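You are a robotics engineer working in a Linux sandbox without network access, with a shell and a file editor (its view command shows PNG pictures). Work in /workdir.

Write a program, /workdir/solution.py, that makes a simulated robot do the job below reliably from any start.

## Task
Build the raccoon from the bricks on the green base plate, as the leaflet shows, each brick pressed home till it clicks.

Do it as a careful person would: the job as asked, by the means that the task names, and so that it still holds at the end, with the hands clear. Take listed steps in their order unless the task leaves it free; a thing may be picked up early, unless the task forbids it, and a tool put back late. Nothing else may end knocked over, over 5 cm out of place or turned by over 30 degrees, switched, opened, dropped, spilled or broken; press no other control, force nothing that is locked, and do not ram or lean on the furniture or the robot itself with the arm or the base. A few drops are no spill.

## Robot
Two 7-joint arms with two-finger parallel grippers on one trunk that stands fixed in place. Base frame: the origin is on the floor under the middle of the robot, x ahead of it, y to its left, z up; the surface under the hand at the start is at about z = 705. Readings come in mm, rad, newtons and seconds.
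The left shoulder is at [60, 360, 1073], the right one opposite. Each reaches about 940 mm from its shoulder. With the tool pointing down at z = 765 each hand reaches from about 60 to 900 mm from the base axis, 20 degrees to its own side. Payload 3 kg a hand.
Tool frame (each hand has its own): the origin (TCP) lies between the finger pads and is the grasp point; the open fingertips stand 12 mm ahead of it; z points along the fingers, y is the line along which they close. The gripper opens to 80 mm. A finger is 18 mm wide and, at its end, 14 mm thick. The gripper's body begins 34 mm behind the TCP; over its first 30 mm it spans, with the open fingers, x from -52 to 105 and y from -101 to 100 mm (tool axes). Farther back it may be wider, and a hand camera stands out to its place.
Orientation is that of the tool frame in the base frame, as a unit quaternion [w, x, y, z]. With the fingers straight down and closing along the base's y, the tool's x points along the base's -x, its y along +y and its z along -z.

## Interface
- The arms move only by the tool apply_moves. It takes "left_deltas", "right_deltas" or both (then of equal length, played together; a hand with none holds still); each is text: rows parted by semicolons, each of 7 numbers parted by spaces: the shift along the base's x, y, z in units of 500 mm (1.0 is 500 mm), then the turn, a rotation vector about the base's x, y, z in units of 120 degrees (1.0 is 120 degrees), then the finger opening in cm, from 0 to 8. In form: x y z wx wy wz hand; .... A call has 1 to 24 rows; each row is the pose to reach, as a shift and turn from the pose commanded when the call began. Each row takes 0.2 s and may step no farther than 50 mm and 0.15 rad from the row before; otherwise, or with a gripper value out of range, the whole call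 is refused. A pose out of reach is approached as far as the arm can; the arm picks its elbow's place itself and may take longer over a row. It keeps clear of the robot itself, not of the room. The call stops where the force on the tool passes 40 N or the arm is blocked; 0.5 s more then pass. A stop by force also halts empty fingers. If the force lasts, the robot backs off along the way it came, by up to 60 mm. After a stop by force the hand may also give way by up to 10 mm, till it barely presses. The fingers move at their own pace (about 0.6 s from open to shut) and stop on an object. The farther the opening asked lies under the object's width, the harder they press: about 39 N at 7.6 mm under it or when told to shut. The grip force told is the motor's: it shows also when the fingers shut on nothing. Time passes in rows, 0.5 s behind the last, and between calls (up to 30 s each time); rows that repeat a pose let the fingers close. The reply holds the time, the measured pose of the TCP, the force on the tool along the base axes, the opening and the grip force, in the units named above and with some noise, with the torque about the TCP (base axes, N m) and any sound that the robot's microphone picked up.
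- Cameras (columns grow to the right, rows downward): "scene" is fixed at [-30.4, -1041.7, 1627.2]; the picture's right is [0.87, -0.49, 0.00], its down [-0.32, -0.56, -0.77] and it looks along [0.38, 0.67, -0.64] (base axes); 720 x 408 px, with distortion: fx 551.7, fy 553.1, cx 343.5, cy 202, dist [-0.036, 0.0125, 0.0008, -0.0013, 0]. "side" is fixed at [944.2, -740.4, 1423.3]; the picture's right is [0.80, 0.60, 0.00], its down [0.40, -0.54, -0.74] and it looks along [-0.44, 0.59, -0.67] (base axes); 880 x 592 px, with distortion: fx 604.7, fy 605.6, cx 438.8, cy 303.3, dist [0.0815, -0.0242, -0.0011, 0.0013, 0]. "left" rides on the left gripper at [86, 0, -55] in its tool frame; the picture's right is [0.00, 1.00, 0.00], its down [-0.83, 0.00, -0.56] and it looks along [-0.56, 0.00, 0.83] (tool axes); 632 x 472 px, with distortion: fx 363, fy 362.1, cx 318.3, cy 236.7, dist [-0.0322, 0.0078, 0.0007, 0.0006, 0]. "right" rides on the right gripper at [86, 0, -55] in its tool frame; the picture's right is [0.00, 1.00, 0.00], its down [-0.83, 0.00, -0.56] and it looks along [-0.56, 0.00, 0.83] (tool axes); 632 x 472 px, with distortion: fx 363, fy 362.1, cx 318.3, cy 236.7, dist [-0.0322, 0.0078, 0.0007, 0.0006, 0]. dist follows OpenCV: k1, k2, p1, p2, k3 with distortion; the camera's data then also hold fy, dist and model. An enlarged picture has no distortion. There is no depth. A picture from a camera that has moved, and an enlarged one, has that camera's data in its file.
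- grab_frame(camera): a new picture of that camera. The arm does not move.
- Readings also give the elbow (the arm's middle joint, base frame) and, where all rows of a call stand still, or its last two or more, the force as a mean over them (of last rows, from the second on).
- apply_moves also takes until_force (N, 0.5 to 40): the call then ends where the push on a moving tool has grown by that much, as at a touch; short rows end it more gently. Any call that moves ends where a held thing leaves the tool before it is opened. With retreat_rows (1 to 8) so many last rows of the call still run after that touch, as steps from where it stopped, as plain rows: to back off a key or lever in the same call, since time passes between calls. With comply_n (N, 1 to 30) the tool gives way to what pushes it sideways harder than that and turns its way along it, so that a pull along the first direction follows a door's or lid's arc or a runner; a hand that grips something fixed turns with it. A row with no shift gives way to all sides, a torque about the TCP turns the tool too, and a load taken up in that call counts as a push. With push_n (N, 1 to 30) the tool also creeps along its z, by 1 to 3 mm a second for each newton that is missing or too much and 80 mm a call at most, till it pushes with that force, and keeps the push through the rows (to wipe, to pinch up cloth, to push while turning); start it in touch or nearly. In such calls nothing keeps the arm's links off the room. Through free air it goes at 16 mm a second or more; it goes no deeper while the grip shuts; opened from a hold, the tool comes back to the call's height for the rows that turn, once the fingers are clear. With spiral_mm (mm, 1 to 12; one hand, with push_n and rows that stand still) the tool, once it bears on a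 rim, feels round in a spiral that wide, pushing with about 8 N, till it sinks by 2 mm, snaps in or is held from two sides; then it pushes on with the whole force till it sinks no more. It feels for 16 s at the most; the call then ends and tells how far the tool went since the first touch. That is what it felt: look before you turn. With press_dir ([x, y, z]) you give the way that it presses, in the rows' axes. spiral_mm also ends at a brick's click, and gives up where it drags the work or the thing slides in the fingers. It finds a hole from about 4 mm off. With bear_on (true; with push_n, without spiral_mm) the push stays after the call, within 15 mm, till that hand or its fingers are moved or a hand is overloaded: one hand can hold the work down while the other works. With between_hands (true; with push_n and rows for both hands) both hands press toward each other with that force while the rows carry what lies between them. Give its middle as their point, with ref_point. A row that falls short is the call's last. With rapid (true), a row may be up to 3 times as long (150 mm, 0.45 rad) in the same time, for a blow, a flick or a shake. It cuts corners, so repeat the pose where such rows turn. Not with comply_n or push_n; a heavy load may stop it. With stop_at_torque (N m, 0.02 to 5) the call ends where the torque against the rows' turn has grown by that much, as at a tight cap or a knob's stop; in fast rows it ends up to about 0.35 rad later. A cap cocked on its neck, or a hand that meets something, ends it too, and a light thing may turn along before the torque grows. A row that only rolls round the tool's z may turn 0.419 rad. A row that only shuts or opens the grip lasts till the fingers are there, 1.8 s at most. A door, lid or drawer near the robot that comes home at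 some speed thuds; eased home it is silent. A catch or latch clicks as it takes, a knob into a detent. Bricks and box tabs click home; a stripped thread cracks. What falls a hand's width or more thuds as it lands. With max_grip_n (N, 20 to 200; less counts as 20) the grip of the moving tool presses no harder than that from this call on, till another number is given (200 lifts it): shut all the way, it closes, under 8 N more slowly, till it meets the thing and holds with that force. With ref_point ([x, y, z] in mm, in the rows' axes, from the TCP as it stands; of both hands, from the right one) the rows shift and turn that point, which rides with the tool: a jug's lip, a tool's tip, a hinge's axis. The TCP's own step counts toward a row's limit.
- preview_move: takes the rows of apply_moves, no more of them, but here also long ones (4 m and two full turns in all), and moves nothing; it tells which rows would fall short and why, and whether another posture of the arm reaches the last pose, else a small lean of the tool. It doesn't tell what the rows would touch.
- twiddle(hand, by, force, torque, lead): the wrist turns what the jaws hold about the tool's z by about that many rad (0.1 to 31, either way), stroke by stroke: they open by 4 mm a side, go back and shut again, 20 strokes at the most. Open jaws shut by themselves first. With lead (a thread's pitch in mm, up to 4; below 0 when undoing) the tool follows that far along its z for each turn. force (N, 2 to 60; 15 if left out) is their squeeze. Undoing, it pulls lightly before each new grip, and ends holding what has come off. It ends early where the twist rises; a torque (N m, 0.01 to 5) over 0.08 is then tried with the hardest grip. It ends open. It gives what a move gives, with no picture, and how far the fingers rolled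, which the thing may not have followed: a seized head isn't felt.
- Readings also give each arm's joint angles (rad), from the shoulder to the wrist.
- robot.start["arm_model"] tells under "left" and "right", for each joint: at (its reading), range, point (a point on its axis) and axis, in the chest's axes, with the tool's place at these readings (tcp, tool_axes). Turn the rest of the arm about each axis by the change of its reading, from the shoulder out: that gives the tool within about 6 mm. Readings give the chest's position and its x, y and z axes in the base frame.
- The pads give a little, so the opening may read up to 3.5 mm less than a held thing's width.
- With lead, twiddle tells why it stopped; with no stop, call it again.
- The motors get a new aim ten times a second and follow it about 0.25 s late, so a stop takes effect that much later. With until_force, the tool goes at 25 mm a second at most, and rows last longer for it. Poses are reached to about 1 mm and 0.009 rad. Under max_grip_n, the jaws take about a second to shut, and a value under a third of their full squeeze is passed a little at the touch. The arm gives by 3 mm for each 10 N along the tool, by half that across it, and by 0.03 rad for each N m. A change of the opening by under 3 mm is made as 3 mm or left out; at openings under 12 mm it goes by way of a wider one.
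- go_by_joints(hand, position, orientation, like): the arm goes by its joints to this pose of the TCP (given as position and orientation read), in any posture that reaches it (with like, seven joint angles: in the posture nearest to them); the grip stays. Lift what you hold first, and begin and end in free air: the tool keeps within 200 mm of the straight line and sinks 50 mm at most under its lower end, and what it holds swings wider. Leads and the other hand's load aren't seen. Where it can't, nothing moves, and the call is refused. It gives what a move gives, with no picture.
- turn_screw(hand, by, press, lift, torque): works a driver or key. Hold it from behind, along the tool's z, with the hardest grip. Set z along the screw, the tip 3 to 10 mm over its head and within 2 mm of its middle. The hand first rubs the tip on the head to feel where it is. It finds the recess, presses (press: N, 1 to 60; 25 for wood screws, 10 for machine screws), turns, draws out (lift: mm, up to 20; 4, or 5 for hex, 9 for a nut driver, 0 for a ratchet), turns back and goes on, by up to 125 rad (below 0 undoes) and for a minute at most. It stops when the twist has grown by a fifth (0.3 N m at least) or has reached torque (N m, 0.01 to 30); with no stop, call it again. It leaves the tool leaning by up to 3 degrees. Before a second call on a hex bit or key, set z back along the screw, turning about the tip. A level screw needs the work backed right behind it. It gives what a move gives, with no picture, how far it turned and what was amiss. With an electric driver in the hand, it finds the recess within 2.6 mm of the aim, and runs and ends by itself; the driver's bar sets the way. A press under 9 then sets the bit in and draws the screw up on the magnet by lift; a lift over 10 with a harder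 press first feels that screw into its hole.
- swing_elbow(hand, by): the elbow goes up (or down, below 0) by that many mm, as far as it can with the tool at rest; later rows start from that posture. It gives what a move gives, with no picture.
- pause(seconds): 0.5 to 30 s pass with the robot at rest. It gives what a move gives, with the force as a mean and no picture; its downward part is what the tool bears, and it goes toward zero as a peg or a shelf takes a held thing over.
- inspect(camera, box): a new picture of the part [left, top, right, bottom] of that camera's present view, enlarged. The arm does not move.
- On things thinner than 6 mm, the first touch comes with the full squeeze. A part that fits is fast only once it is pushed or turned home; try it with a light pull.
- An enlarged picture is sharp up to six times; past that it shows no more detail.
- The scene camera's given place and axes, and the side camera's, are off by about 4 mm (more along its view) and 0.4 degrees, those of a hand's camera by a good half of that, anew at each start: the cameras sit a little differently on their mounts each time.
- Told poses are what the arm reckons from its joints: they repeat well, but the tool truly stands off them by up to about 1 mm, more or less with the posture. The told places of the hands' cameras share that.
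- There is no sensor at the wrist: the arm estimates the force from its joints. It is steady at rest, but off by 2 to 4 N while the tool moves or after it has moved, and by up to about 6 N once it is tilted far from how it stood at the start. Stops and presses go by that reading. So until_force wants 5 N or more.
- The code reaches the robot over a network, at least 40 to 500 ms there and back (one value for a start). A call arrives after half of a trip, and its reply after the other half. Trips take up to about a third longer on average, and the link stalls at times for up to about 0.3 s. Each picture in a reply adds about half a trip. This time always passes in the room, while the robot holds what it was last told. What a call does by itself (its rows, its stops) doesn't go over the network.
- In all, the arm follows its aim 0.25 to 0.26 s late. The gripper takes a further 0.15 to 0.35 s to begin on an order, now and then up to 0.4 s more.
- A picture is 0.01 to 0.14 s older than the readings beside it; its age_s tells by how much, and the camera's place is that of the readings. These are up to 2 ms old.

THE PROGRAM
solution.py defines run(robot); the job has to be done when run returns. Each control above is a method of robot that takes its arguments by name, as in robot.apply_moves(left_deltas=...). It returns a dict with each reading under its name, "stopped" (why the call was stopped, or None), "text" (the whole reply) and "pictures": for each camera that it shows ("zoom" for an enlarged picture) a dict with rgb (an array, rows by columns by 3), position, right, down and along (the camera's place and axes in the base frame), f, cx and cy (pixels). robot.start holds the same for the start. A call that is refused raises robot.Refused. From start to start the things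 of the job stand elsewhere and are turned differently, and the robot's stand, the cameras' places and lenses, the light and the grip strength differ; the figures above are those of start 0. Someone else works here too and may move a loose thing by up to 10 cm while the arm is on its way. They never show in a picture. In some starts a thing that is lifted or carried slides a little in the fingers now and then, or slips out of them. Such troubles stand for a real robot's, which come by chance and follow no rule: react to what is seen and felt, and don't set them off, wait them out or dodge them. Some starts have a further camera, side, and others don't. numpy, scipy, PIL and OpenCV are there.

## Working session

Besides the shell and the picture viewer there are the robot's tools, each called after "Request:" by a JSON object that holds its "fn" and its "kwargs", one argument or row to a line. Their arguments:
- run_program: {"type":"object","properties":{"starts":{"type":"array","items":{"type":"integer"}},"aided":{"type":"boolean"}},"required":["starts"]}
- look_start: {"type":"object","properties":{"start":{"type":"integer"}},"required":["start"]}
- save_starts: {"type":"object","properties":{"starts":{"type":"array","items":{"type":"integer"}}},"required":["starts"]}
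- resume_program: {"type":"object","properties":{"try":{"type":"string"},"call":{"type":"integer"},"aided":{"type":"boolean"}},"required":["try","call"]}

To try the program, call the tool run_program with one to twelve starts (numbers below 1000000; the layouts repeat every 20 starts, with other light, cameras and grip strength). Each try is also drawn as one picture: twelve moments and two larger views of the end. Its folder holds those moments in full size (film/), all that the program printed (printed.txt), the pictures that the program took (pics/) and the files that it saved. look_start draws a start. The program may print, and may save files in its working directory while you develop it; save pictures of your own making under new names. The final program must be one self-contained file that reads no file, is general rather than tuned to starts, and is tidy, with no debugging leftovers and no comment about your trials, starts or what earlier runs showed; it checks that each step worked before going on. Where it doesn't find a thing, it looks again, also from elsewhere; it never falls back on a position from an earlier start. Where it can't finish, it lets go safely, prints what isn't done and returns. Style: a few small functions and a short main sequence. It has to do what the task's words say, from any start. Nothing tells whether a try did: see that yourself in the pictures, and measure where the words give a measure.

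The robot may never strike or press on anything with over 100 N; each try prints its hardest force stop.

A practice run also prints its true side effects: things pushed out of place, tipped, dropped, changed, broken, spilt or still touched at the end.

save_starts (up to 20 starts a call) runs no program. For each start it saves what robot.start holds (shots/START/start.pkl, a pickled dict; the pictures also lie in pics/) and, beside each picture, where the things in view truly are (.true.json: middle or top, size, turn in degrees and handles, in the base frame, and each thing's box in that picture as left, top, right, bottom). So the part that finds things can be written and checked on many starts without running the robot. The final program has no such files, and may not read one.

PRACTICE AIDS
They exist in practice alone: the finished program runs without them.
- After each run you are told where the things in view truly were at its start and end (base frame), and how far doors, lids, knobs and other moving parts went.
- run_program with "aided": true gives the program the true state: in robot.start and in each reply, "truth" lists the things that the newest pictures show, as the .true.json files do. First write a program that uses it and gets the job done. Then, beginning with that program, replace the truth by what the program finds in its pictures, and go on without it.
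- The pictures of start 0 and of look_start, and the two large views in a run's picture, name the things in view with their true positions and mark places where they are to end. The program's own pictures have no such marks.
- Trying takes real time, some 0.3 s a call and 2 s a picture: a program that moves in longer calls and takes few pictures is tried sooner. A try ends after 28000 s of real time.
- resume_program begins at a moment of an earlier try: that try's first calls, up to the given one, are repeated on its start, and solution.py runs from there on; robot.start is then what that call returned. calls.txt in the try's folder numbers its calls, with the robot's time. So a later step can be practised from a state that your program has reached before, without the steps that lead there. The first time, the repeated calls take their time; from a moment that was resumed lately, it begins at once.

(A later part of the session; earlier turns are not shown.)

```bash
cd /workdir; cat src/00*.py src/10*.py src/20*.py 2>/dev/null
```

```text
"""Builds the brick raccoon on the green base plate with both arms. Lengths are in mm, angles in rad."""
from collections import namedtuple
from itertools import product

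import cv2
import numpy as np
from numpy.linalg import inv, norm
from scipy.optimize import least_squares
from scipy.spatial.transform import Rotation

# ---------------------------------------------------------------- poses (4 x 4 matrices)

X, Y, Z = np.eye(3)


def shift(offset):
    pose = np.eye(4)
    pose[:3, 3] = offset
    return pose


def turn(rotvec):
    pose = np.eye(4)
    pose[:3, :3] = cv2.Rodrigues(np.asarray(rotvec, float))[0]
    return pose


def from_six(six):
    return shift(six[:3]) @ turn(six[3:])


def to_six(pose):
    return np.r_[pose[:3, 3], Rotation.from_matrix(pose[:3, :3]).as_rotvec()]


def apply(pose, points):
    return np.asarray(points) @ pose[:3, :3].T + pose[:3, 3]


def heading(pose):
    return np.arctan2(pose[1, 0], pose[0, 0])


def wrap(angle):
    return (angle + np.pi) % (2 * np.pi) - np.pi


def unit(vectors):
    return vectors / np.maximum(norm(vectors, axis=-1, keepdims=True), 1e-9)


# ---------------------------------------------------------------- shapes

PITCH, HEIGHT, PLATE_HEIGHT = 16.0, 19.2, 6.4
STUD_HEIGHT, STUD_RADIUS, HOLE_RADIUS, BEVEL, FOOT_BEVEL = 4.25, 4.6, 2.88, 0.1, 0.5
BODY, HOLE, RIM = range(3)
Edges = namedtuple("Edges", "points tangents outward lengths groups")


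class Shape:
    """A convex profile in x and z drawn out along y, with hollow studs on top."""

    def __init__(self, profile, width, studs=()):
        ring = np.array([[x, 0, z] for x, z in profile], float)
        normals = unit(np.cross(np.roll(ring, -1, 0) - ring, -Y))
        self.normals = np.vstack([normals, Y, -Y])
        self.limits = np.r_[(normals * ring).sum(1), width / 2, width / 2]
        front, back = ring - Y * width / 2, ring + Y * width / 2
        self.corners = np.vstack([front, back])
        self.size = np.ptp(self.corners, axis=0)
        self.studs = np.array([[x, y, self.size[2]] for x, y in studs]).reshape(-1, 3)
        rows = []
        for a, b in [*zip(front, np.roll(front, 1, 0)), *zip(back, np.roll(back, 1, 0)), *zip(front, back)]:
            count = max(1, round(norm(b - a) / 3))
            outward = self.normals[abs(self.normals @ (a + b) / 2 - self.limits) < 1e-6].sum(0)
            start = a - outward * [BEVEL, BEVEL, 0] + Z * FOOT_BEVEL * (outward[2] < 0)
            rows += [(start + (b - a) * (i + 0.5) / count, unit(b - a), outward, 3.0, BODY) for i in range(count)]
        for stud, angle in product(self.studs + Z * STUD_HEIGHT, np.arange(12) * np.pi / 6):
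            radial = X * np.cos(angle) + Y * np.sin(angle)
            rows.append((stud + radial * HOLE_RADIUS, np.cross(Z, radial), radial, 1.6, HOLE))
            rows.append((stud + radial * STUD_RADIUS, np.cross(Z, radial), radial, 1.6, RIM))
        self.edges = Edges(*map(np.array, zip(*rows)))
        self.hull = np.vstack([self.corners, self.edges.points[self.edges.groups == RIM]])

    def hides(self, eye, points):
        """Tells for each point whether the shape stands between it and the eye."""
        rays = points - eye + 1e-9
        ends = 1 - 0.3 / norm(rays, axis=1)
        slope = rays @ self.normals.T
        cut = (self.limits - 0.05 - self.normals @ eye) / slope
        enter, leave = np.where(slope < 0, cut, 0).max(1), np.where(slope > 0, cut, 9).min(1)
        hidden = enter < np.minimum(leave, ends)
        slab = np.sort((self.size[2] + np.array([0, STUD_HEIGHT - 0.4]) - eye[2]) / rays[:, 2:], axis=1)
        slab[:, 1] = np.minimum(slab[:, 1], ends)
        studs, flat = (self.studs - eye)[:, :2], rays[:, :2]
        along, square = flat @ studs.T, (flat ** 2).sum(1, keepdims=True)
        nearest = np.clip(along / square, slab[:, :1], slab[:, 1:])
        miss = nearest ** 2 * square - 2 * nearest * along + (studs ** 2).sum(1)
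        return hidden | ((miss < STUD_RADIUS ** 2).any(1) & (slab[:, 0] < slab[:, 1]))


def block(columns, rows=2, height=HEIGHT):
    half = columns * PITCH / 2 - 0.15
    studs = product(*[(np.arange(n) - (n - 1) / 2) * PITCH for n in (columns, rows)])
    return Shape([(-half, 0), (half, 0), (half, height), (-half, height)], rows * PITCH - 0.3, studs)


PLATE = block(10, 6, PLATE_HEIGHT)
SHAPES = {f"2x{n}": block(n) for n in (2, 3, 4, 6)}
SHAPES["slope"] = Shape([(-15.85, 0), (15.85, 0), (15.85, HEIGHT), (-0.3, HEIGHT), (-15.85, 6.7)], 31.7,
                        [(8, -8), (8, 8)])

# ---------------------------------------------------------------- fitting shapes to pictures

SWELL = 0.05, 0.15, 0.15  # how much larger or smaller bodies, holes and rims may look
TONES = np.float32([[1 / 3, 1 / 3, 1 / 3], [0.5, 0.5, -1], [-1, 1, 0]]).T  # from RGB to lightness, warmth, green


class View:
    """An undistorted picture with its camera."""

    def __init__(self, picture, mount_error=np.eye(4)):
        self.told = shift(picture["position"])
        self.told[:3, :3] = np.column_stack([picture[axis] for axis in ("right", "down", "along")])
        self.pose = self.told @ mount_error
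        self.eye = self.pose[:3, 3]
        self.f, self.centre = picture["f"], np.array([picture["cx"], picture["cy"]]) - 0.5
        self.rgb = np.asarray(picture["rgb"], np.float32)
        self.size = np.array(self.rgb.shape[1::-1])
        self.smooth = cv2.GaussianBlur(self.rgb, (0, 0), 0.9) + 15
        self.tones = np.log(self.smooth) @ TONES

    def project(self, points):
        local = apply(inv(self.pose), points)
        return local[..., :2] / np.maximum(local[..., 2:], 1) * self.f + self.centre

    def on_level(self, pixels, z):
        flat = (np.asarray(pixels) - self.centre) / self.f
        rays = flat @ self.pose[:3, :2].T + self.pose[:3, 2]
        return self.eye + rays * (z - self.eye[2]) / rays[..., 2:]

    def scale(self, point):
        """Pixels per mm at a point."""
        return self.f / max((point - self.eye) @ self.pose[:3, 2], 30)

    def shows(self, points, margin=4):
        pixels = self.project(points)
        return ((pixels > margin) & (pixels < self.size - 1 - margin)).all(-1)


def moved(edges, pose):
    return edges._replace(points=apply(pose, edges.points), tangents=edges.tangents @ pose[:3, :3].T,
                          outward=edges.outward @ pose[:3, :3].T)


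def visible_edges(view, parts, covers=()):
    """The edge points of parts, given as (shape, pose), that neither they nor the covers hide."""
    edges = Edges(*map(np.concatenate, zip(*[moved(shape.edges, pose) for shape, pose in parts])))
    keep = view.shows(edges.points)
    for shape, pose in [*parts, *covers]:
        keep[keep] = ~shape.hides(apply(inv(pose), view.eye), apply(inv(pose), edges.points[keep]))
    return Edges(*(field[keep] for field in edges))


def sample(image, pixels):
    flat = pixels.reshape(len(pixels), -1, 2).astype(np.float32)
    values = cv2.remap(image, flat, None, cv2.INTER_LINEAR, borderMode=cv2.BORDER_REPLICATE)
    return values.reshape(*pixels.shape[:-1], -1)


def match_edges(view, edges, spread):
    """Seeks the picture's edge across each edge point. Gives the directions, offsets (px) and qualities."""
    pixels = view.project(edges.points)
    along = view.project(edges.points + edges.tangents * edges.lengths[:, None]) - pixels
    across = unit(along[:, ::-1] * [1, -1])
    outward = view.project(edges.points + edges.outward) - pixels
    brighter = np.sign((outward * across).sum(1)) * (edges.groups == HOLE)
    steps = np.arange(-int(2.5 * spread) - 3, int(2.5 * spread) + 4)
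    grid = (pixels[:, None, None] + steps[:, None, None] * across[:, None, None]
            + np.linspace(-0.45, 0.45, 7)[:, None] * along[:, None, None])
    profile = sample(view.smooth, grid).mean(2)
    slope = (profile[:, 2:] - profile[:, :-2]) / 2
    strength = norm(slope @ TONES, axis=2) * (slope.sum(2) * brighter[:, None] >= 0)
    contrast = norm(slope / profile[:, 1:-1] @ TONES, axis=2)[:, 1:-1]
    before, here, after = strength[:, :-2], strength[:, 1:-1], strength[:, 2:]
    offsets = steps[2:-2] + np.clip((after - before) / np.maximum(4 * here - 2 * before - 2 * after, 1e-6), -1, 1)
    quality = (here >= before) * (here > after) * contrast ** 2 / (contrast ** 2 + 0.015 ** 2)
    quality *= np.exp(-0.5 * (offsets / spread) ** 2)
    best = np.arange(len(pixels)), (quality * np.sqrt(contrast)).argmax(1)
    return across, offsets[best], quality[best]


def align(view, parts, frame, freedom, covers=(), reach=1.0):
    """Moves the parts together onto the picture's edges.

    freedom tells how far they may plausibly shift along and turn about the frame's axes. Blur and light make
    bodies, holes and rims look a little larger or smaller; that is fitted too, so that it does not pass for depth.
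    Gives the motion, the share of their edges that was found, and the length of edge in view.
    """
    values, motion = np.zeros(9), np.eye(4)
    stiffness = np.diag(1 / np.square([*freedom, *SWELL]))
    scale = view.scale(frame[:3, 3])
    finest = max(0.9, 0.25 * scale)
    for i, spread in enumerate([*np.geomspace(max(reach * scale, finest), finest, 7), finest, finest, finest]):
        if i in (0, 5):
            seen = visible_edges(view, [(shape, motion @ pose) for shape, pose in parts], covers)
            undo = inv(motion)
            if len(seen.points) < 12:
                return motion, 0.0, 0.0
        edges = moved(seen._replace(points=seen.points + seen.outward * values[6 + seen.groups, None]), motion @ undo)
        across, offsets, quality = match_edges(view, edges, spread)
        local = apply(inv(view.pose), edges.points)
        pull = np.c_[across, -(across * local[:, :2]).sum(1) / local[:, 2]] * view.f / local[:, 2:] @ view.pose[:3, :3].T
        swell = np.eye(3)[edges.groups] * (pull * edges.outward).sum(1, keepdims=True)
        pull = pull @ frame[:3, :3]
        jacobian = np.c_[pull, np.cross(apply(inv(frame), edges.points) - values[:3], pull), swell]
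        weighted = jacobian.T * quality / spread ** 2
        values += np.linalg.solve(weighted @ jacobian + stiffness, weighted @ offsets - stiffness @ values)
        motion = frame @ from_six(values[:6]) @ inv(frame)
    CHECK("align", values)
    return motion, np.average(quality, weights=edges.lengths), edges.lengths.sum()


def edge_maps(view, factor):
    """How clear an edge lies near each pixel of the shrunk picture, for eight directions."""
    small = cv2.resize(view.tones, None, fx=factor, fy=factor, interpolation=cv2.INTER_AREA)
    dx, dy = (cv2.Sobel(small, cv2.CV_32F, *order) / 8 for order in ((1, 0), (0, 1)))
    total = (dx ** 2 + dy ** 2).sum(2)
    clear = total / (total + 0.02 ** 2 + 0.5 * cv2.blur(total, (7, 7)))
    shares = [((dx * np.cos(a) + dy * np.sin(a)) ** 2).sum(2) / (total + 1e-9) for a in np.arange(8) * np.pi / 8]
    return np.array([cv2.dilate(np.float32(clear * share ** 3), np.ones((2, 2))) for share in shares])


def slide(view, guesses, reach, covers=()):
    """Slides each guess, a list of parts, level to where its edges suit the picture best.

    Gives a score and the shift for each.
    """
    scale = view.scale(guesses[0][0][1][:3, 3])
    factor = min(1, 1.5 / scale)
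    pad = int(reach * scale * factor) + 1
    maps = np.pad(edge_maps(view, factor), ((0, 0), (pad, pad + 2), (pad, pad + 2)))
    windows = np.lib.stride_tricks.sliding_window_view(maps, (2 * pad + 1,) * 2, axis=(1, 2))
    results = []
    for parts in guesses:
        edges = visible_edges(view, parts, covers)
        if len(edges.points) < 12:
            results.append((-np.inf, np.eye(4)))
            continue
        pixels = view.project(edges.points)
        along = view.project(edges.points + edges.tangents) - pixels
        direction = np.round(np.arctan2(along[:, 0], -along[:, 1]) * 8 / np.pi).astype(int) % 8
        columns, rows = np.round((pixels + 0.5) * factor).astype(int).T
        scores = np.tensordot(np.float32(edges.lengths), windows[direction, rows, columns], 1)
        step = (np.array(np.unravel_index(scores.argmax(), scores.shape))[::-1] - pad) / factor
        middle = edges.points.mean(0)
        results.append((scores.max() - 0.3 * edges.lengths.sum(),
                        shift(view.on_level(view.project(middle) + step, middle[2]) - middle)))
    return results
```

```bash
cd /workdir; cat src/25*.py src/30*.py
```

```text
Fit = namedtuple("Fit", "score index pose quality")


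def best_fits(view, guesses, reach, freedom, covers=(), tries=3):
    """Fits the most promising guesses, given as (parts, pose), to the picture. Gives the fits, the best one first.

    The freedom counts about upright axes that turn with the guess.
    """
    placed = [[(shape, pose @ place) for shape, place in parts] for parts, pose in guesses]
    slid = slide(view, placed, reach, covers)
    fits = []
    for i in np.argsort([-score for score, _ in slid])[:tries]:
        step = slid[i][1]
        pose = step @ guesses[i][1]
        frame = shift(pose[:3, 3]) @ turn(Z * heading(pose))
        motion, quality, length = align(view, [(s, step @ p) for s, p in placed[i]], frame, freedom, covers)
        fits.append(Fit((quality - 0.55) * length if length else -np.inf, i, motion @ pose, quality))
    return sorted(fits, key=lambda fit: -fit.score)


def locate(*arguments, **options):
    return best_fits(*arguments, **options)[0]


# ---------------------------------------------------------------- telling things apart

Brick = namedtuple("Brick", "kind pose shade")
SHADES = {"black": -0.6, "grey": 0.0, "white": 0.38}
GOOD_FIT = 0.6
TUMBLING = [8, 8, 8, 0.2, 0.2, 0.2]


def colour_masks(view):
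    """The colourless and the light green pixels, judged against the wood that fills most of the picture."""
    _, warm, green = cv2.split(cv2.GaussianBlur(view.tones, (0, 0), 1))
    woody = warm - 1.5 * green
    wood = (woody > 0.3) & (green < 0.02)
    level, tint = (np.median(woody[wood]), np.median(green[wood])) if wood.mean() > 0.03 else (0.55, -0.1)
    lime = (green > tint + 0.18) & (green < tint + 0.45) & (warm > level - 0.3)
    return (woody < level - 0.27) & (woody > level - 0.85) & ~lime, lime


def outline_mask(view, parts, grow=0):
    mask = np.zeros(view.size[::-1], np.uint8)
    for shape, pose in parts:
        corners = np.clip(view.project(apply(pose, shape.corners)), -20000, 20000)
        cv2.fillConvexPoly(mask, cv2.convexHull(np.int32(np.round(corners))), 1)
    return cv2.distanceTransform(1 - mask, cv2.DIST_L2, 3) <= grow


def shade(view, shape, pose):
    """How light a brick's stud rims, which catch little glare, are against the wood around it."""
    scale = view.scale(pose[:3, 3])
    near, far = (outline_mask(view, [(shape, pose)], grow * scale) for grow in (3, 14))
    around = far & ~near
    wood = around & ~colour_masks(view)[0]
    angles = np.arange(24) * np.pi / 12
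    ring = np.c_[np.cos(angles), np.sin(angles), 0 * angles] * (STUD_RADIUS + HOLE_RADIUS) / 2
    rims = (shape.studs[:, None] + ring + Z * STUD_HEIGHT).reshape(-1, 3)
    light = view.tones[..., 0]
    return (np.median(sample(light, view.project(apply(pose, rims))[None]))
            - np.median(light[wood if wood.any() else around]))


def recognise(view, spot, covers=()):
    """The upright brick that covers a spot, or None."""
    guesses, kinds = [], []
    for kind, shape in SHAPES.items():
        spare = round(shape.size[0] / PITCH) - 2
        span = {"2x2": np.pi / 2, "slope": 2 * np.pi}.get(kind, np.pi)
        for angle, along in product(np.arange(0, span, np.pi / (18 + 5 * spare)), np.arange(spare + 1) - spare / 2):
            guesses.append(([(shape, np.eye(4))], shift(spot) @ turn(Z * angle) @ shift(X * along * PITCH)))
            kinds.append(kind)
    fit = locate(view, guesses, 10, [5, 5, 3, 0.003, 0.003, 0.2], covers, tries=14)
    kind = kinds[fit.index]
    DEBUG("recognise", kind, "q %.2f" % fit.quality, fit.pose[:3, 3], "spot", spot)
    SNAP("recognise", view, [(SHAPES[kind], fit.pose)], covers)
    return Brick(kind, fit.pose, shade(view, SHAPES[kind], fit.pose)) if fit.quality > GOOD_FIT else None


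def tumbled_fits(view, shape, middles, covers):
    """The likeliest poses of a brick that lies anyhow, with one of its axes level, about one of these middles."""
    rolls, yaws = (np.linspace(0, 2 * np.pi, count, endpoint=False) for count in (24, 24 + 6 * round(shape.size[0] / PITCH)))
    attitudes = [turn(Z * yaw) @ turn(X * roll) @ turn(np.pi / 2 * axis) @ shift(-Z * HEIGHT / 2)
                 for axis, roll, yaw in product((0 * X, Y, Z), rolls, yaws)]
    fits = [fit for middle in middles for fit in best_fits(
        view, [([(shape, np.eye(4))], shift(middle) @ attitude) for attitude in attitudes], 14, TUMBLING, covers, 40)]
    distinct = []
    for fit in sorted(fits, key=lambda fit: -fit.score):
        if all(fit.pose[:3, 2] @ other.pose[:3, 2] < 0.98 for other in distinct):
            distinct.append(fit)
    return distinct[:8]


def confirm(first, second, shape, pose, covers):
    """Seeks a brick in a second picture along the first one's line of sight. Gives the fit to both."""
    parts, ray = [(shape, np.eye(4))], unit(pose[:3, 3] - first.eye)
    fit = locate(second, [(parts, shift(ray * depth) @ pose) for depth in range(-40, 41, 5)], 5, TUMBLING, covers)
    back = locate(first, [(parts, fit.pose)], 2, [1, 1, 1, 0.03, 0.03, 0.03], covers)
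    return Fit(fit.score + back.score, 0, back.pose, (fit.quality + back.quality) / 2)
# ---------------------------------------------------------------- the hands

DOWN = turn(Y * np.pi)
FINGER = Shape([(-10.5, -12.5), (10.5, -12.5), (10.5, 50), (-10.5, 50)], 27)


class Setback(Exception):
    """A step that went wrong and may be tried again."""


class Hand:
    """One arm. Its poses are upright when the fingers point down; the camera then sits toward their -x."""

    def __init__(self, robot, name, sounds):
        self.robot, self.name, self.side, self.sounds = robot, name, 1 if name == "left" else -1, sounds
        self.shoulder = np.add(robot.start["chest position"], robot.start["arm_model"][name]["point"][0])
        self.read(robot.start)
        self.aim, self.grip, self.last_move = self.pose, self.opening, 0
        self.lens = View(robot.start["pictures"][name])
        self.camera, self.mount_error = inv(self.pose) @ self.lens.pose, np.eye(4)
        self.load = []  # the brick that it holds, as (shape, pose before the camera)

    def read(self, reply):
        attitude = Rotation.from_quat(np.roll(reply[f"{self.name}_orientation"], -1)).as_rotvec()
        self.pose = shift(reply[f"{self.name}_position"]) @ turn(attitude) @ DOWN
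        self.opening, self.force = reply[f"{self.name}_opening"], np.array(reply[f"{self.name}_ft_force"])
        self.joints, self.elbow = reply[f"{self.name}_joint angles"], np.array(reply[f"{self.name}_elbow"])
        self.stopped = reply.get("stopped")

    def call(self, control, **arguments):
        reply = getattr(self.robot, control)(**arguments)
        self.sounds.append(str(reply.get("heard")))
        return reply

    def clicks(self):
        """How many bricks were heard to click home, less those that popped off again."""
        return sum(sound.count("click") - sound.count("pop") for sound in self.sounds)

    def outward(self, pose):
        """The level way from the shoulder to a pose."""
        return (pose[:3, 3] - self.shoulder) * [1, 1, 0]

    def bearing(self, point):
        return np.arctan2(*(point - self.shoulder)[1::-1])

    def wrist(self, pose):
        """How far the wrist is turned from the middle of its range."""
        return wrap(heading(pose) - self.bearing(pose[:3, 3]) + self.side * np.pi / 4)

    def path(self, waypoints, stride, swing):
        """Poses along straight lines, turning the way round that the wrist allows."""
        knots, poses = [], []
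        for pose in [self.aim, *waypoints]:
            yaw = self.bearing(pose[:3, 3]) + self.wrist(pose) - self.side * np.pi / 4
            knots.append(np.r_[pose[:3, 3], yaw, to_six(turn(-Z * yaw) @ pose)[3:]])
        for a, b in zip(knots, knots[1:]):
            count = 1 + int(max(norm((b - a)[:3]) / stride, (abs(b[3] - a[3]) + norm((b - a)[4:])) / swing))
            poses += [shift(k[:3]) @ turn(Z * k[3]) @ turn(k[4:]) for k in np.linspace(a, b, count + 1)[1:]]
        return poses

    def rows(self, poses):
        rows, last = [], np.zeros(3)
        for pose in poses:
            short = to_six(pose @ inv(self.aim))[3:]
            last = min(short, short - 2 * np.pi * unit(short), key=lambda rotvec: norm(rotvec - last))
            rows.append([*(pose - self.aim)[:3, 3] / 500, *last / np.radians(120), self.grip / 10])
        return {f"{self.name}_deltas": ";".join(" ".join(f"{value:.6f}" for value in row) for row in rows)}

    def can_reach(self, *waypoints):
        try:
            return "fall short" not in self.call("preview_move", **self.rows(self.path(waypoints, 120, 0.7)))["text"]
        except self.robot.Refused:
            return False

    def move(self, *waypoints, grip=None, stride=45, pressing=False, **options):
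        """Moves through the waypoints and tells whether it arrived."""
        self.grip, self.last_move = min(80, self.grip if grip is None else grip), len(self.sounds)
        poses = self.path(waypoints or [self.aim], stride, 0.14)
        for i in range(0, len(poses), 22):
            part = poses[i:i + 22]
            self.read(self.call("apply_moves", **self.rows(part), **options))
            miss = to_six(inv(part[-1]) @ self.pose)
            arrived = not self.stopped and norm(miss[:3]) < 2 and norm(miss[3:]) < 0.015
            if pressing and not self.stopped:
                self.aim = part[-1]
            else:
                self.aim = part[-1] @ from_six(0.4 * miss) if arrived else self.pose
            CHECK("move", self, part[-1], miss, arrived or pressing, options)
            if self.load and self.opening < 20:
                self.load = []
                raise Setback("the brick slipped out of the fingers")
            if self.stopped or norm(miss[:3]) > 20:
                break
        return arrived

    def relax(self):
        """Turns a wrist back that has flipped over, and raises an elbow that has drifted aside."""
        if abs(self.joints[4]) > 2:
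            DEBUG("NOTE flipped", self.name, self.pose[:3, 3], np.array(self.joints))
            goal = shift(60 * Z + 60 * unit(self.outward(self.pose))) @ self.pose
            like = [-self.side * self.bearing(goal[:3, 3]), 0.2, 0, 2.3, 0, 0.7, self.side * self.wrist(goal) - np.pi / 4]
            attitude = np.roll(Rotation.from_matrix((goal @ DOWN)[:3, :3]).as_quat(), 1)
            self.read(self.call("go_by_joints", hand=self.name, position=goal[:3, 3].tolist(),
                                orientation=attitude.tolist(), like=np.array(like).tolist()))
            self.aim = self.pose
        if abs(np.cross(unit(self.outward(self.pose)), self.elbow - self.shoulder)[2]) > 100:
            DEBUG("NOTE elbow", self.name, self.pose[:3, 3], self.elbow, np.array(self.joints))
            self.read(self.call("swing_elbow", hand=self.name, by=150))
            DEBUG("NOTE  now", self.name, self.pose[:3, 3], self.elbow, np.array(self.joints))

    def look(self, points=None):
        """A picture, enlarged to show these points."""
        size = self.lens.size
        low, high = 0 * size, size
        if points is not None:
            as_at_first = self.lens.pose @ inv(self.pose @ self.camera)
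            pixels = np.clip(self.lens.project(apply(as_at_first, points)), 0, size)
            low, high = pixels.min(0), pixels.max(0)
        span = size * np.clip(((high - low) / size).max(), 0.15, 1)
        corner = np.clip((low + high - span) / 2, 0, size - span)
        reply = self.call("inspect", camera=self.name, box=[int(value) for value in (*corner, *corner + span)])
        view = View(reply["pictures"]["zoom"], self.mount_error)
        self.camera = inv(self.pose) @ view.pose
        return view

    def facing(self, point, distance, yaw=0.0, lean=0.0, roll=0.0):
        """The pose from which the camera has a point before it. Yaw and roll count toward the other arm."""
        attitude = turn(Z * (self.bearing(point) - self.side * yaw)) @ turn(Y * lean + X * self.side * roll)
        return shift(point) @ attitude @ shift(-apply(self.camera, distance * unit(Z - 0.12 * Y)))

    def held(self):
        """The pose of the brick in the hand."""
        return self.camera @ self.load[0][1]

    def fingers(self):
        return [(FINGER, self.pose @ shift(Y * side * (self.opening / 2 + 13.5))) for side in (1, -1)]

    def covers(self):
        """What of the hand and its load may hide things from its camera."""
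        return self.fingers() + [(shape, self.pose @ self.camera @ place) for shape, place in self.load]


def clearance(pose, opening, points):
    """How far the points stay from the fingers, the gripper and its camera on their way down to a pose."""
    x, y, z = apply(inv(pose), points).T
    gap = opening / 2
    boxes = [(-9, 9, gap, gap + 15.5, -12), (-10, 10, gap, gap + 19, 3), (-11, 11, gap, gap + 27, 14),
             (-35, 35, -9, 102, 34), (-105, 53, -9, 35, 34)]
    return min(np.max([back - x, x - front, inner - abs(y), abs(y) - outer, bottom - z], 0).min(initial=99)
               for back, front, inner, outer, bottom in boxes)
```

```bash
cd /workdir; cat src/40*.py
```

```text
# ---------------------------------------------------------------- the plate and the loose bricks

Step = namedtuple("Step", "colour kind pose")
TABLE_GUESS = 705.0

# The leaflet's bricks in its order: colour, kind, layer, place in studs from the plate's middle, turn in degrees.
RACCOON = [Step(colour, kind, shift([x * PITCH, y * PITCH, PLATE_HEIGHT + layer * HEIGHT]) @ turn(Z * np.radians(yaw)))
           for colour, kind, layer, x, y, yaw in [
               ("black", "2x3", 0, -3, -0.5, 90), ("black", "2x3", 0, 1, -0.5, 90), ("black", "2x2", 0, 3, 0, 0),
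               ("grey", "2x6", 1, -1, 0, 0), ("white", "2x2", 1, 3, 0, 0),
               ("grey", "slope", 2, -3, 0, 0), ("white", "2x2", 2, -1, 0, 0),
               ("grey", "slope", 2, 1, 0, 180), ("black", "slope", 2, 3, 0, 0),
               ("white", "2x4", 3, -1, 0, 0),
               ("black", "2x6", 4, -1, 0, 0),
               ("grey", "2x4", 5, -1, 0, 0), ("black", "slope", 6, -2, 0, 180), ("black", "slope", 6, 0, 0, 0)]]


class Site:
    """What is known of the table: the plate with what is built on it, and the loose bricks."""

    def __init__(self):
        self.pose, self.built, self.loose, self.todo = None, [(PLATE, np.eye(4))], [], list(RACCOON)
        self.strays = []  # colourless patches that are no upright bricks, as (picture, point)
        self.spots = []  # where bricks have lain flat
        self.bumps = []  # where the fingers met something

    def table(self):
        return TABLE_GUESS if self.pose is None else self.pose[2, 3]

    def parts(self):
        return [] if self.pose is None else [(shape, self.pose @ place) for shape, place in self.built]

    def everything(self, but=None):
        return self.parts() + [(SHAPES[brick.kind], brick.pose) for brick in self.loose if brick is not but]

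    def obstacles(self, near, but=None):
        """Points on what stands near a pose."""
        points = np.vstack([apply(pose, shape.edges.points) for shape, pose in self.everything(but)] + self.bumps)
        return points[norm(points[:, :2] - near[:2, 3], axis=1) < 160]

    def off_plate(self, brick):
        return (abs(apply(inv(self.pose), brick.pose[:3, 3])) > PLATE.size / 2 + 15)[:2].any()

    def safe_height(self):
        """The height at which a hand passes over everything with a brick."""
        return self.table() + max(100, self.built[-1][1][2, 3] + HEIGHT + 55)

    def lacks(self, kind):
        """How many bricks of a kind that are still to be built in have not been found."""
        return sum(step.kind == kind for step in self.todo) - sum(brick.kind == kind for brick in self.loose)

    def suitable(self, step):
        """The loose bricks that suit a step. Where all of a kind are known, their order of shade tells the colours."""
        same = sorted((brick for brick in self.loose if brick.kind == step.kind), key=lambda brick: brick.shade)
        colours = sorted((other.colour for other in self.todo if other.kind == step.kind), key=SHADES.get)
        if len(same) != len(colours):
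            colours = [min(colours, key=lambda colour: abs(SHADES[colour] - brick.shade)) for brick in same]
        return [brick for brick, colour in zip(same, colours) if colour == step.colour]


def at_height(pose, z):
    return shift(Z * (z - pose[2, 3])) @ pose


def corners(parts, margin):
    points = np.vstack([apply(pose, shape.corners) for shape, pose in parts])
    return (points[:, None] + margin * np.vstack([np.eye(3), -np.eye(3)])).reshape(-1, 3)


def way_up(hand, site, pose):
    """Waypoints from a pose up to the travelling height. Close to its shoulder an arm has to stay low."""
    low, outward = at_height(pose, max(pose[2, 3], site.table() + 60)), hand.outward(pose)
    outer = shift(unit(outward) * max(0, 330 - norm(outward))) @ low
    return [low, outer, at_height(outer, max(low[2, 3], site.safe_height()))]


def reachable(hand, site, goal):
    return hand.can_reach(way_up(hand, site, hand.aim)[-1], *way_up(hand, site, goal)[::-1], goal)


def travel(hand, site, goal, grip=None):
    """Goes up, across and down to a goal. Tells whether it arrived."""
    if not hand.move(*way_up(hand, site, hand.aim)) and hand.stopped:
        return False
    hand.relax()
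    return hand.move(*way_up(hand, site, goal)[::-1], goal, grip=grip)


def make_way(hand, site, *places):
    """Takes a hand up and out to its own side, away from the plate and from these places."""
    plate, *others = [hand.side * pose[1, 3] for pose in (np.eye(4) if site.pose is None else site.pose, *places)]
    goal = shift([420, hand.side * min(max([plate, *others]) + 430, plate + 600), site.table() + 290])
    if norm((goal - hand.pose)[:3, 3]) > 40:
        travel(hand, site, goal)


def hand_for(hands, site, y):
    """The hand that works on a side of the plate, after the other one has made way."""
    hand, other = hands if y > site.pose[1, 3] else hands[::-1]
    make_way(other, site)
    return hand


def overlook(hand, site, x, y, distance=430, yaw=None):
    """Brings the camera above a spot, as steeply as the arm's reach allows, or at a slant from a given side."""
    for lean in (0.6, 0.3, 0, -0.3) if yaw is None else (0,):
        side = hand.side * hand.bearing([x, y, 0]) / 2 if yaw is None else yaw
        goal = hand.facing(np.array([x, y, site.table()]), distance, side, lean)
        goal = at_height(goal, max(goal[2, 3], site.safe_height()))
        if reachable(hand, site, goal):
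            return travel(hand, site, goal)


def plate_guesses(view, z):
    """Poses for light green patches of about the plate's size, with its long side running to the right."""
    lime = cv2.morphologyEx(np.uint8(colour_masks(view)[1]), cv2.MORPH_OPEN, np.ones((3, 3)))
    count, labels = cv2.connectedComponents(cv2.dilate(lime, np.ones((25, 25))))
    for label in range(1, count):
        points = view.on_level(np.argwhere((labels == label) & (lime > 0))[:, ::-1], z + PLATE_HEIGHT)
        middle, sides, angle = cv2.minAreaRect(np.float32(points[:, :2]))
        if np.allclose(sorted(sides), PLATE.size[1::-1], rtol=0.25):
            yield shift([*middle, z]) @ turn(Z * (np.radians(angle + 90 * (sides[0] < sides[1])) % np.pi - np.pi))


def fit_plate(hand, site, guesses, reach):
    """Looks at the plate with what is built on it. Gives the picture and the fit, which is None if it is not there."""
    covers = hand.covers()
    view = hand.look(corners([(shape, guesses[0] @ place) for shape, place in site.built], reach + 6))
    fit = locate(view, [(site.built, guess) for guess in guesses], reach, [5, 5, 5, 0.02, 0.02, 0.05], covers)
    plate, *bricks = [(shape, fit.pose @ place) for shape, place in site.built]
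    scale = view.scale(fit.pose[:3, 3])
    free = ~outline_mask(view, bricks + covers, 5 * scale)
    lime = colour_masks(view)[1] & free
    inside, near, far = (outline_mask(view, [plate], grow * scale) for grow in (0, 4, 16))
    stray = (lime & far & ~near).sum() / max(1, (free & far & ~near).sum())
    DEBUG("plate q %.2f stray %.3f filled %.2f" % (fit.quality, stray, (lime & inside).sum() / max(1, (free & inside).sum())), to_six(fit.pose)) if fit.quality < 0.7 or stray > 0.02 else 0
    SNAP("plate", view, [plate] + bricks, covers)
    return view, fit if fit.quality > GOOD_FIT and stray < 0.08 else None


def find_plate(hand, site):
    """Searches the table for the plate, beginning where it was last seen."""
    spots = [(450, 0), (400, -150), (400, 150), (550, -250), (550, 250)]
    for x, y in spots if site.pose is None else [site.pose[:2, 3], *spots]:
        overlook(hand, site, x, y)
        for guess in plate_guesses(hand.look(), site.table()):
            overlook(hand, site, *guess[:2, 3], site.safe_height() - site.table() + 160)
            yaws = np.add.outer([0, np.pi] if len(site.built) > 1 else [0], [0, -0.06, 0.06]).ravel()
            _, fit = fit_plate(hand, site, [guess @ shift(Z * z) @ turn(Z * yaw) for z in (0, -7, 7) for yaw in yaws], 15)
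            if fit:
                site.pose = fit.pose
                return
    raise Setback("the base plate was not found")


def calibrate(hand, site):
    """Finds how the hand's camera really sits, from the plate seen from four sides. Tells whether that worked."""
    seen = []
    for attitude in ((-1.2, 0, 0), (0, 0, -0.55), (0.5, -0.2, 0), (1.9, 0, 0)):
        travel(hand, site, hand.facing(site.pose[:3, 3], 190, *attitude))
        view, fit = fit_plate(hand, site, [shift(Z * z) @ site.pose for z in (0, -4, 4, -8, 8, -12, 12)], 11)
        if fit:
            seen.append((view.told, inv(view.pose) @ fit.pose))

    def plate(values):
        return shift(site.pose[:3, 3] + values[6:9]) @ turn(Z * (heading(site.pose) + values[9]))

    def misses(values):
        error = from_six(values[:6])
        return np.concatenate([values[:6] / [3, 3, 5, 0.005, 0.005, 0.005]]
                              + [to_six(inv(plate(values)) @ told @ error @ local) / np.repeat([0.25, 0.002], 3)
                                 for told, local in seen])

    result = least_squares(misses, np.zeros(10), x_scale=[1, 1, 1, 0.01, 0.01, 0.01, 1, 1, 1, 0.01])
    DEBUG("calibrate", hand.name, len(seen), result.x, "worst %.1f" % abs(result.fun).max())
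    if len(seen) < 4 or abs(result.fun).max() > 6:
        return False
    hand.mount_error, site.pose = from_six(result.x[:6]), plate(result.x)
    return True


def patches(view, parts, margin):
    """The colourless patches of a brick's size or a few, apart from these parts: their labels and how deep they are."""
    plain = np.uint8(colour_masks(view)[0] & ~outline_mask(view, parts, margin))
    _, labels, stats, _ = cv2.connectedComponentsWithStats(plain)
    whole = (stats[:, :2] > 0).all(1) & (stats[:, :2] + stats[:, 2:4] < view.size).all(1) & (stats[:, 4] < 12000)
    return labels, cv2.distanceTransform(np.uint8(plain & whole[labels]), cv2.DIST_L2, 3)


def zoom_on(hand, view, mask, point):
    """An enlarged picture that shows a point and the marked part of a view."""
    patch = view.on_level(np.argwhere(mask)[:, ::-1], point[2])
    radius = min(norm(patch - point, axis=1).max() + 22, 90)
    return hand.look(point + radius * np.array([X, Y, -X, -Y]))


def survey(hand, site, x, y):
    """Looks down on a part of the table and notes the upright bricks there, and what may be tumbled ones."""
    overlook(hand, site, x, y)
    wide, level = hand.look(), site.table() + 18
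    scale = wide.scale(np.array([x, y, level]))
    hidden = outline_mask(wide, site.parts() + hand.covers(), 7 * scale)
    site.loose = [brick for brick in site.loose if not wide.shows(brick.pose[:3, 3], 40)
                  or hidden[tuple(np.int32(wide.project(brick.pose[:3, 3]))[::-1])]]
    labels, depth = patches(wide, site.parts() + hand.covers(), 7 * scale)
    SNAP("wide", wide, [], [], depth > 0)
    while depth.max() > 7 * scale:
        row, column = np.unravel_index(depth.argmax(), depth.shape)
        spot = wide.on_level([column, row], level)
        brick = recognise(zoom_on(hand, wide, labels == labels[row, column], spot), spot - 14 * Z, hand.covers())
        cv2.circle(depth, (int(column), int(row)), int(20 * scale), 0, -1)
        if brick and -4 < brick.pose[2, 3] - site.table() < 11 and site.off_plate(brick):
            depth[outline_mask(wide, [(SHAPES[brick.kind], brick.pose)], 7 * scale)] = 0
            site.loose = [other for other in site.loose if norm((other.pose - brick.pose)[:3, 3]) > 25] + [brick]
            CHECK("brick", brick)
    site.strays = []
    if 0 < sum(max(0, site.lacks(kind)) for kind in SHAPES) <= 3:
        labels, depth = patches(wide, site.everything()[1:] + hand.covers(), 4.5 * scale)
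        for label in np.unique(labels[depth > 4 * scale]):
            point = wide.on_level(np.argwhere(labels == label).mean(0)[::-1], level)
            if norm(point[:2] - [x, y]) < 260:
                site.strays.append((zoom_on(hand, wide, labels == label, point), point))
        site.strays.sort(key=lambda stray: norm(stray[1][:2] - [x, y]))


def examine(hand, site, view, point):
    """Finds from two sides how a stray brick lies. Gives None if it is none of those that are lacking."""
    top = site.parts()[-1][1][:3, 3] + Z * (HEIGHT + 14)
    above = view.on_level(view.project(point), top[2])
    middles = [point + 4 * Z] + [above] * int(norm(above - top) < 80)
    covers = site.everything()[1:]
    fits = [(kind, fit) for kind, shape in SHAPES.items() if site.lacks(kind) > 0
            for fit in tumbled_fits(view, shape, middles, covers) if fit.quality > 0.5]
    DEBUG("NOTE stray", point, [(kind, "%.0f %.2f" % (fit.score, fit.quality), fit.pose[2, :3]) for kind, fit in fits[:3]])
    CHECK("stray", view, point, site)
    for yaw in (0.4, -1.2, 1.9) if fits else ():
        middle = max(fits, key=lambda pair: pair[1].score)[1].pose[:3, 3]
        if overlook(hand, site, *middle[:2], 1.2 * (site.safe_height() - site.table() + 60), yaw):
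            second = hand.look(middle + 75 * np.vstack([np.eye(3), -np.eye(3)]))
            kind, fit = max([(kind, confirm(view, second, SHAPES[kind], fit.pose, covers)) for kind, fit in fits],
                            key=lambda pair: pair[1].score)
            DEBUG("NOTE  second", kind, "%.0f %.2f" % (fit.score, fit.quality), "up", fit.pose[2, :3], fit.pose[:3, 3])
            CHECK("second", second, kind, fit, covers)
            if fit.quality > GOOD_FIT:
                return Brick(kind, fit.pose, None)


def search(hands, site, kinds):
    """Surveys the table part by part while bricks of these kinds are lacking. Gives a stray one if it finds that."""
    for x, y in ((40, 320), (40, -340), (0, 0), (-60, 320), (-60, -340), (140, 320), (140, -340), (40, -480), (0, 130)):
        while site.strays and any(site.lacks(kind) > 0 for kind in kinds):
            view, point = site.strays.pop(0)
            brick = examine(hand_for(hands, site, point[1]), site, view, point)
            if brick:
                return brick
        if any(site.lacks(kind) > 0 for kind in kinds):
            survey(hand_for(hands, site, site.pose[1, 3] + y), site, *site.pose[:2, 3] + [x, y])
```

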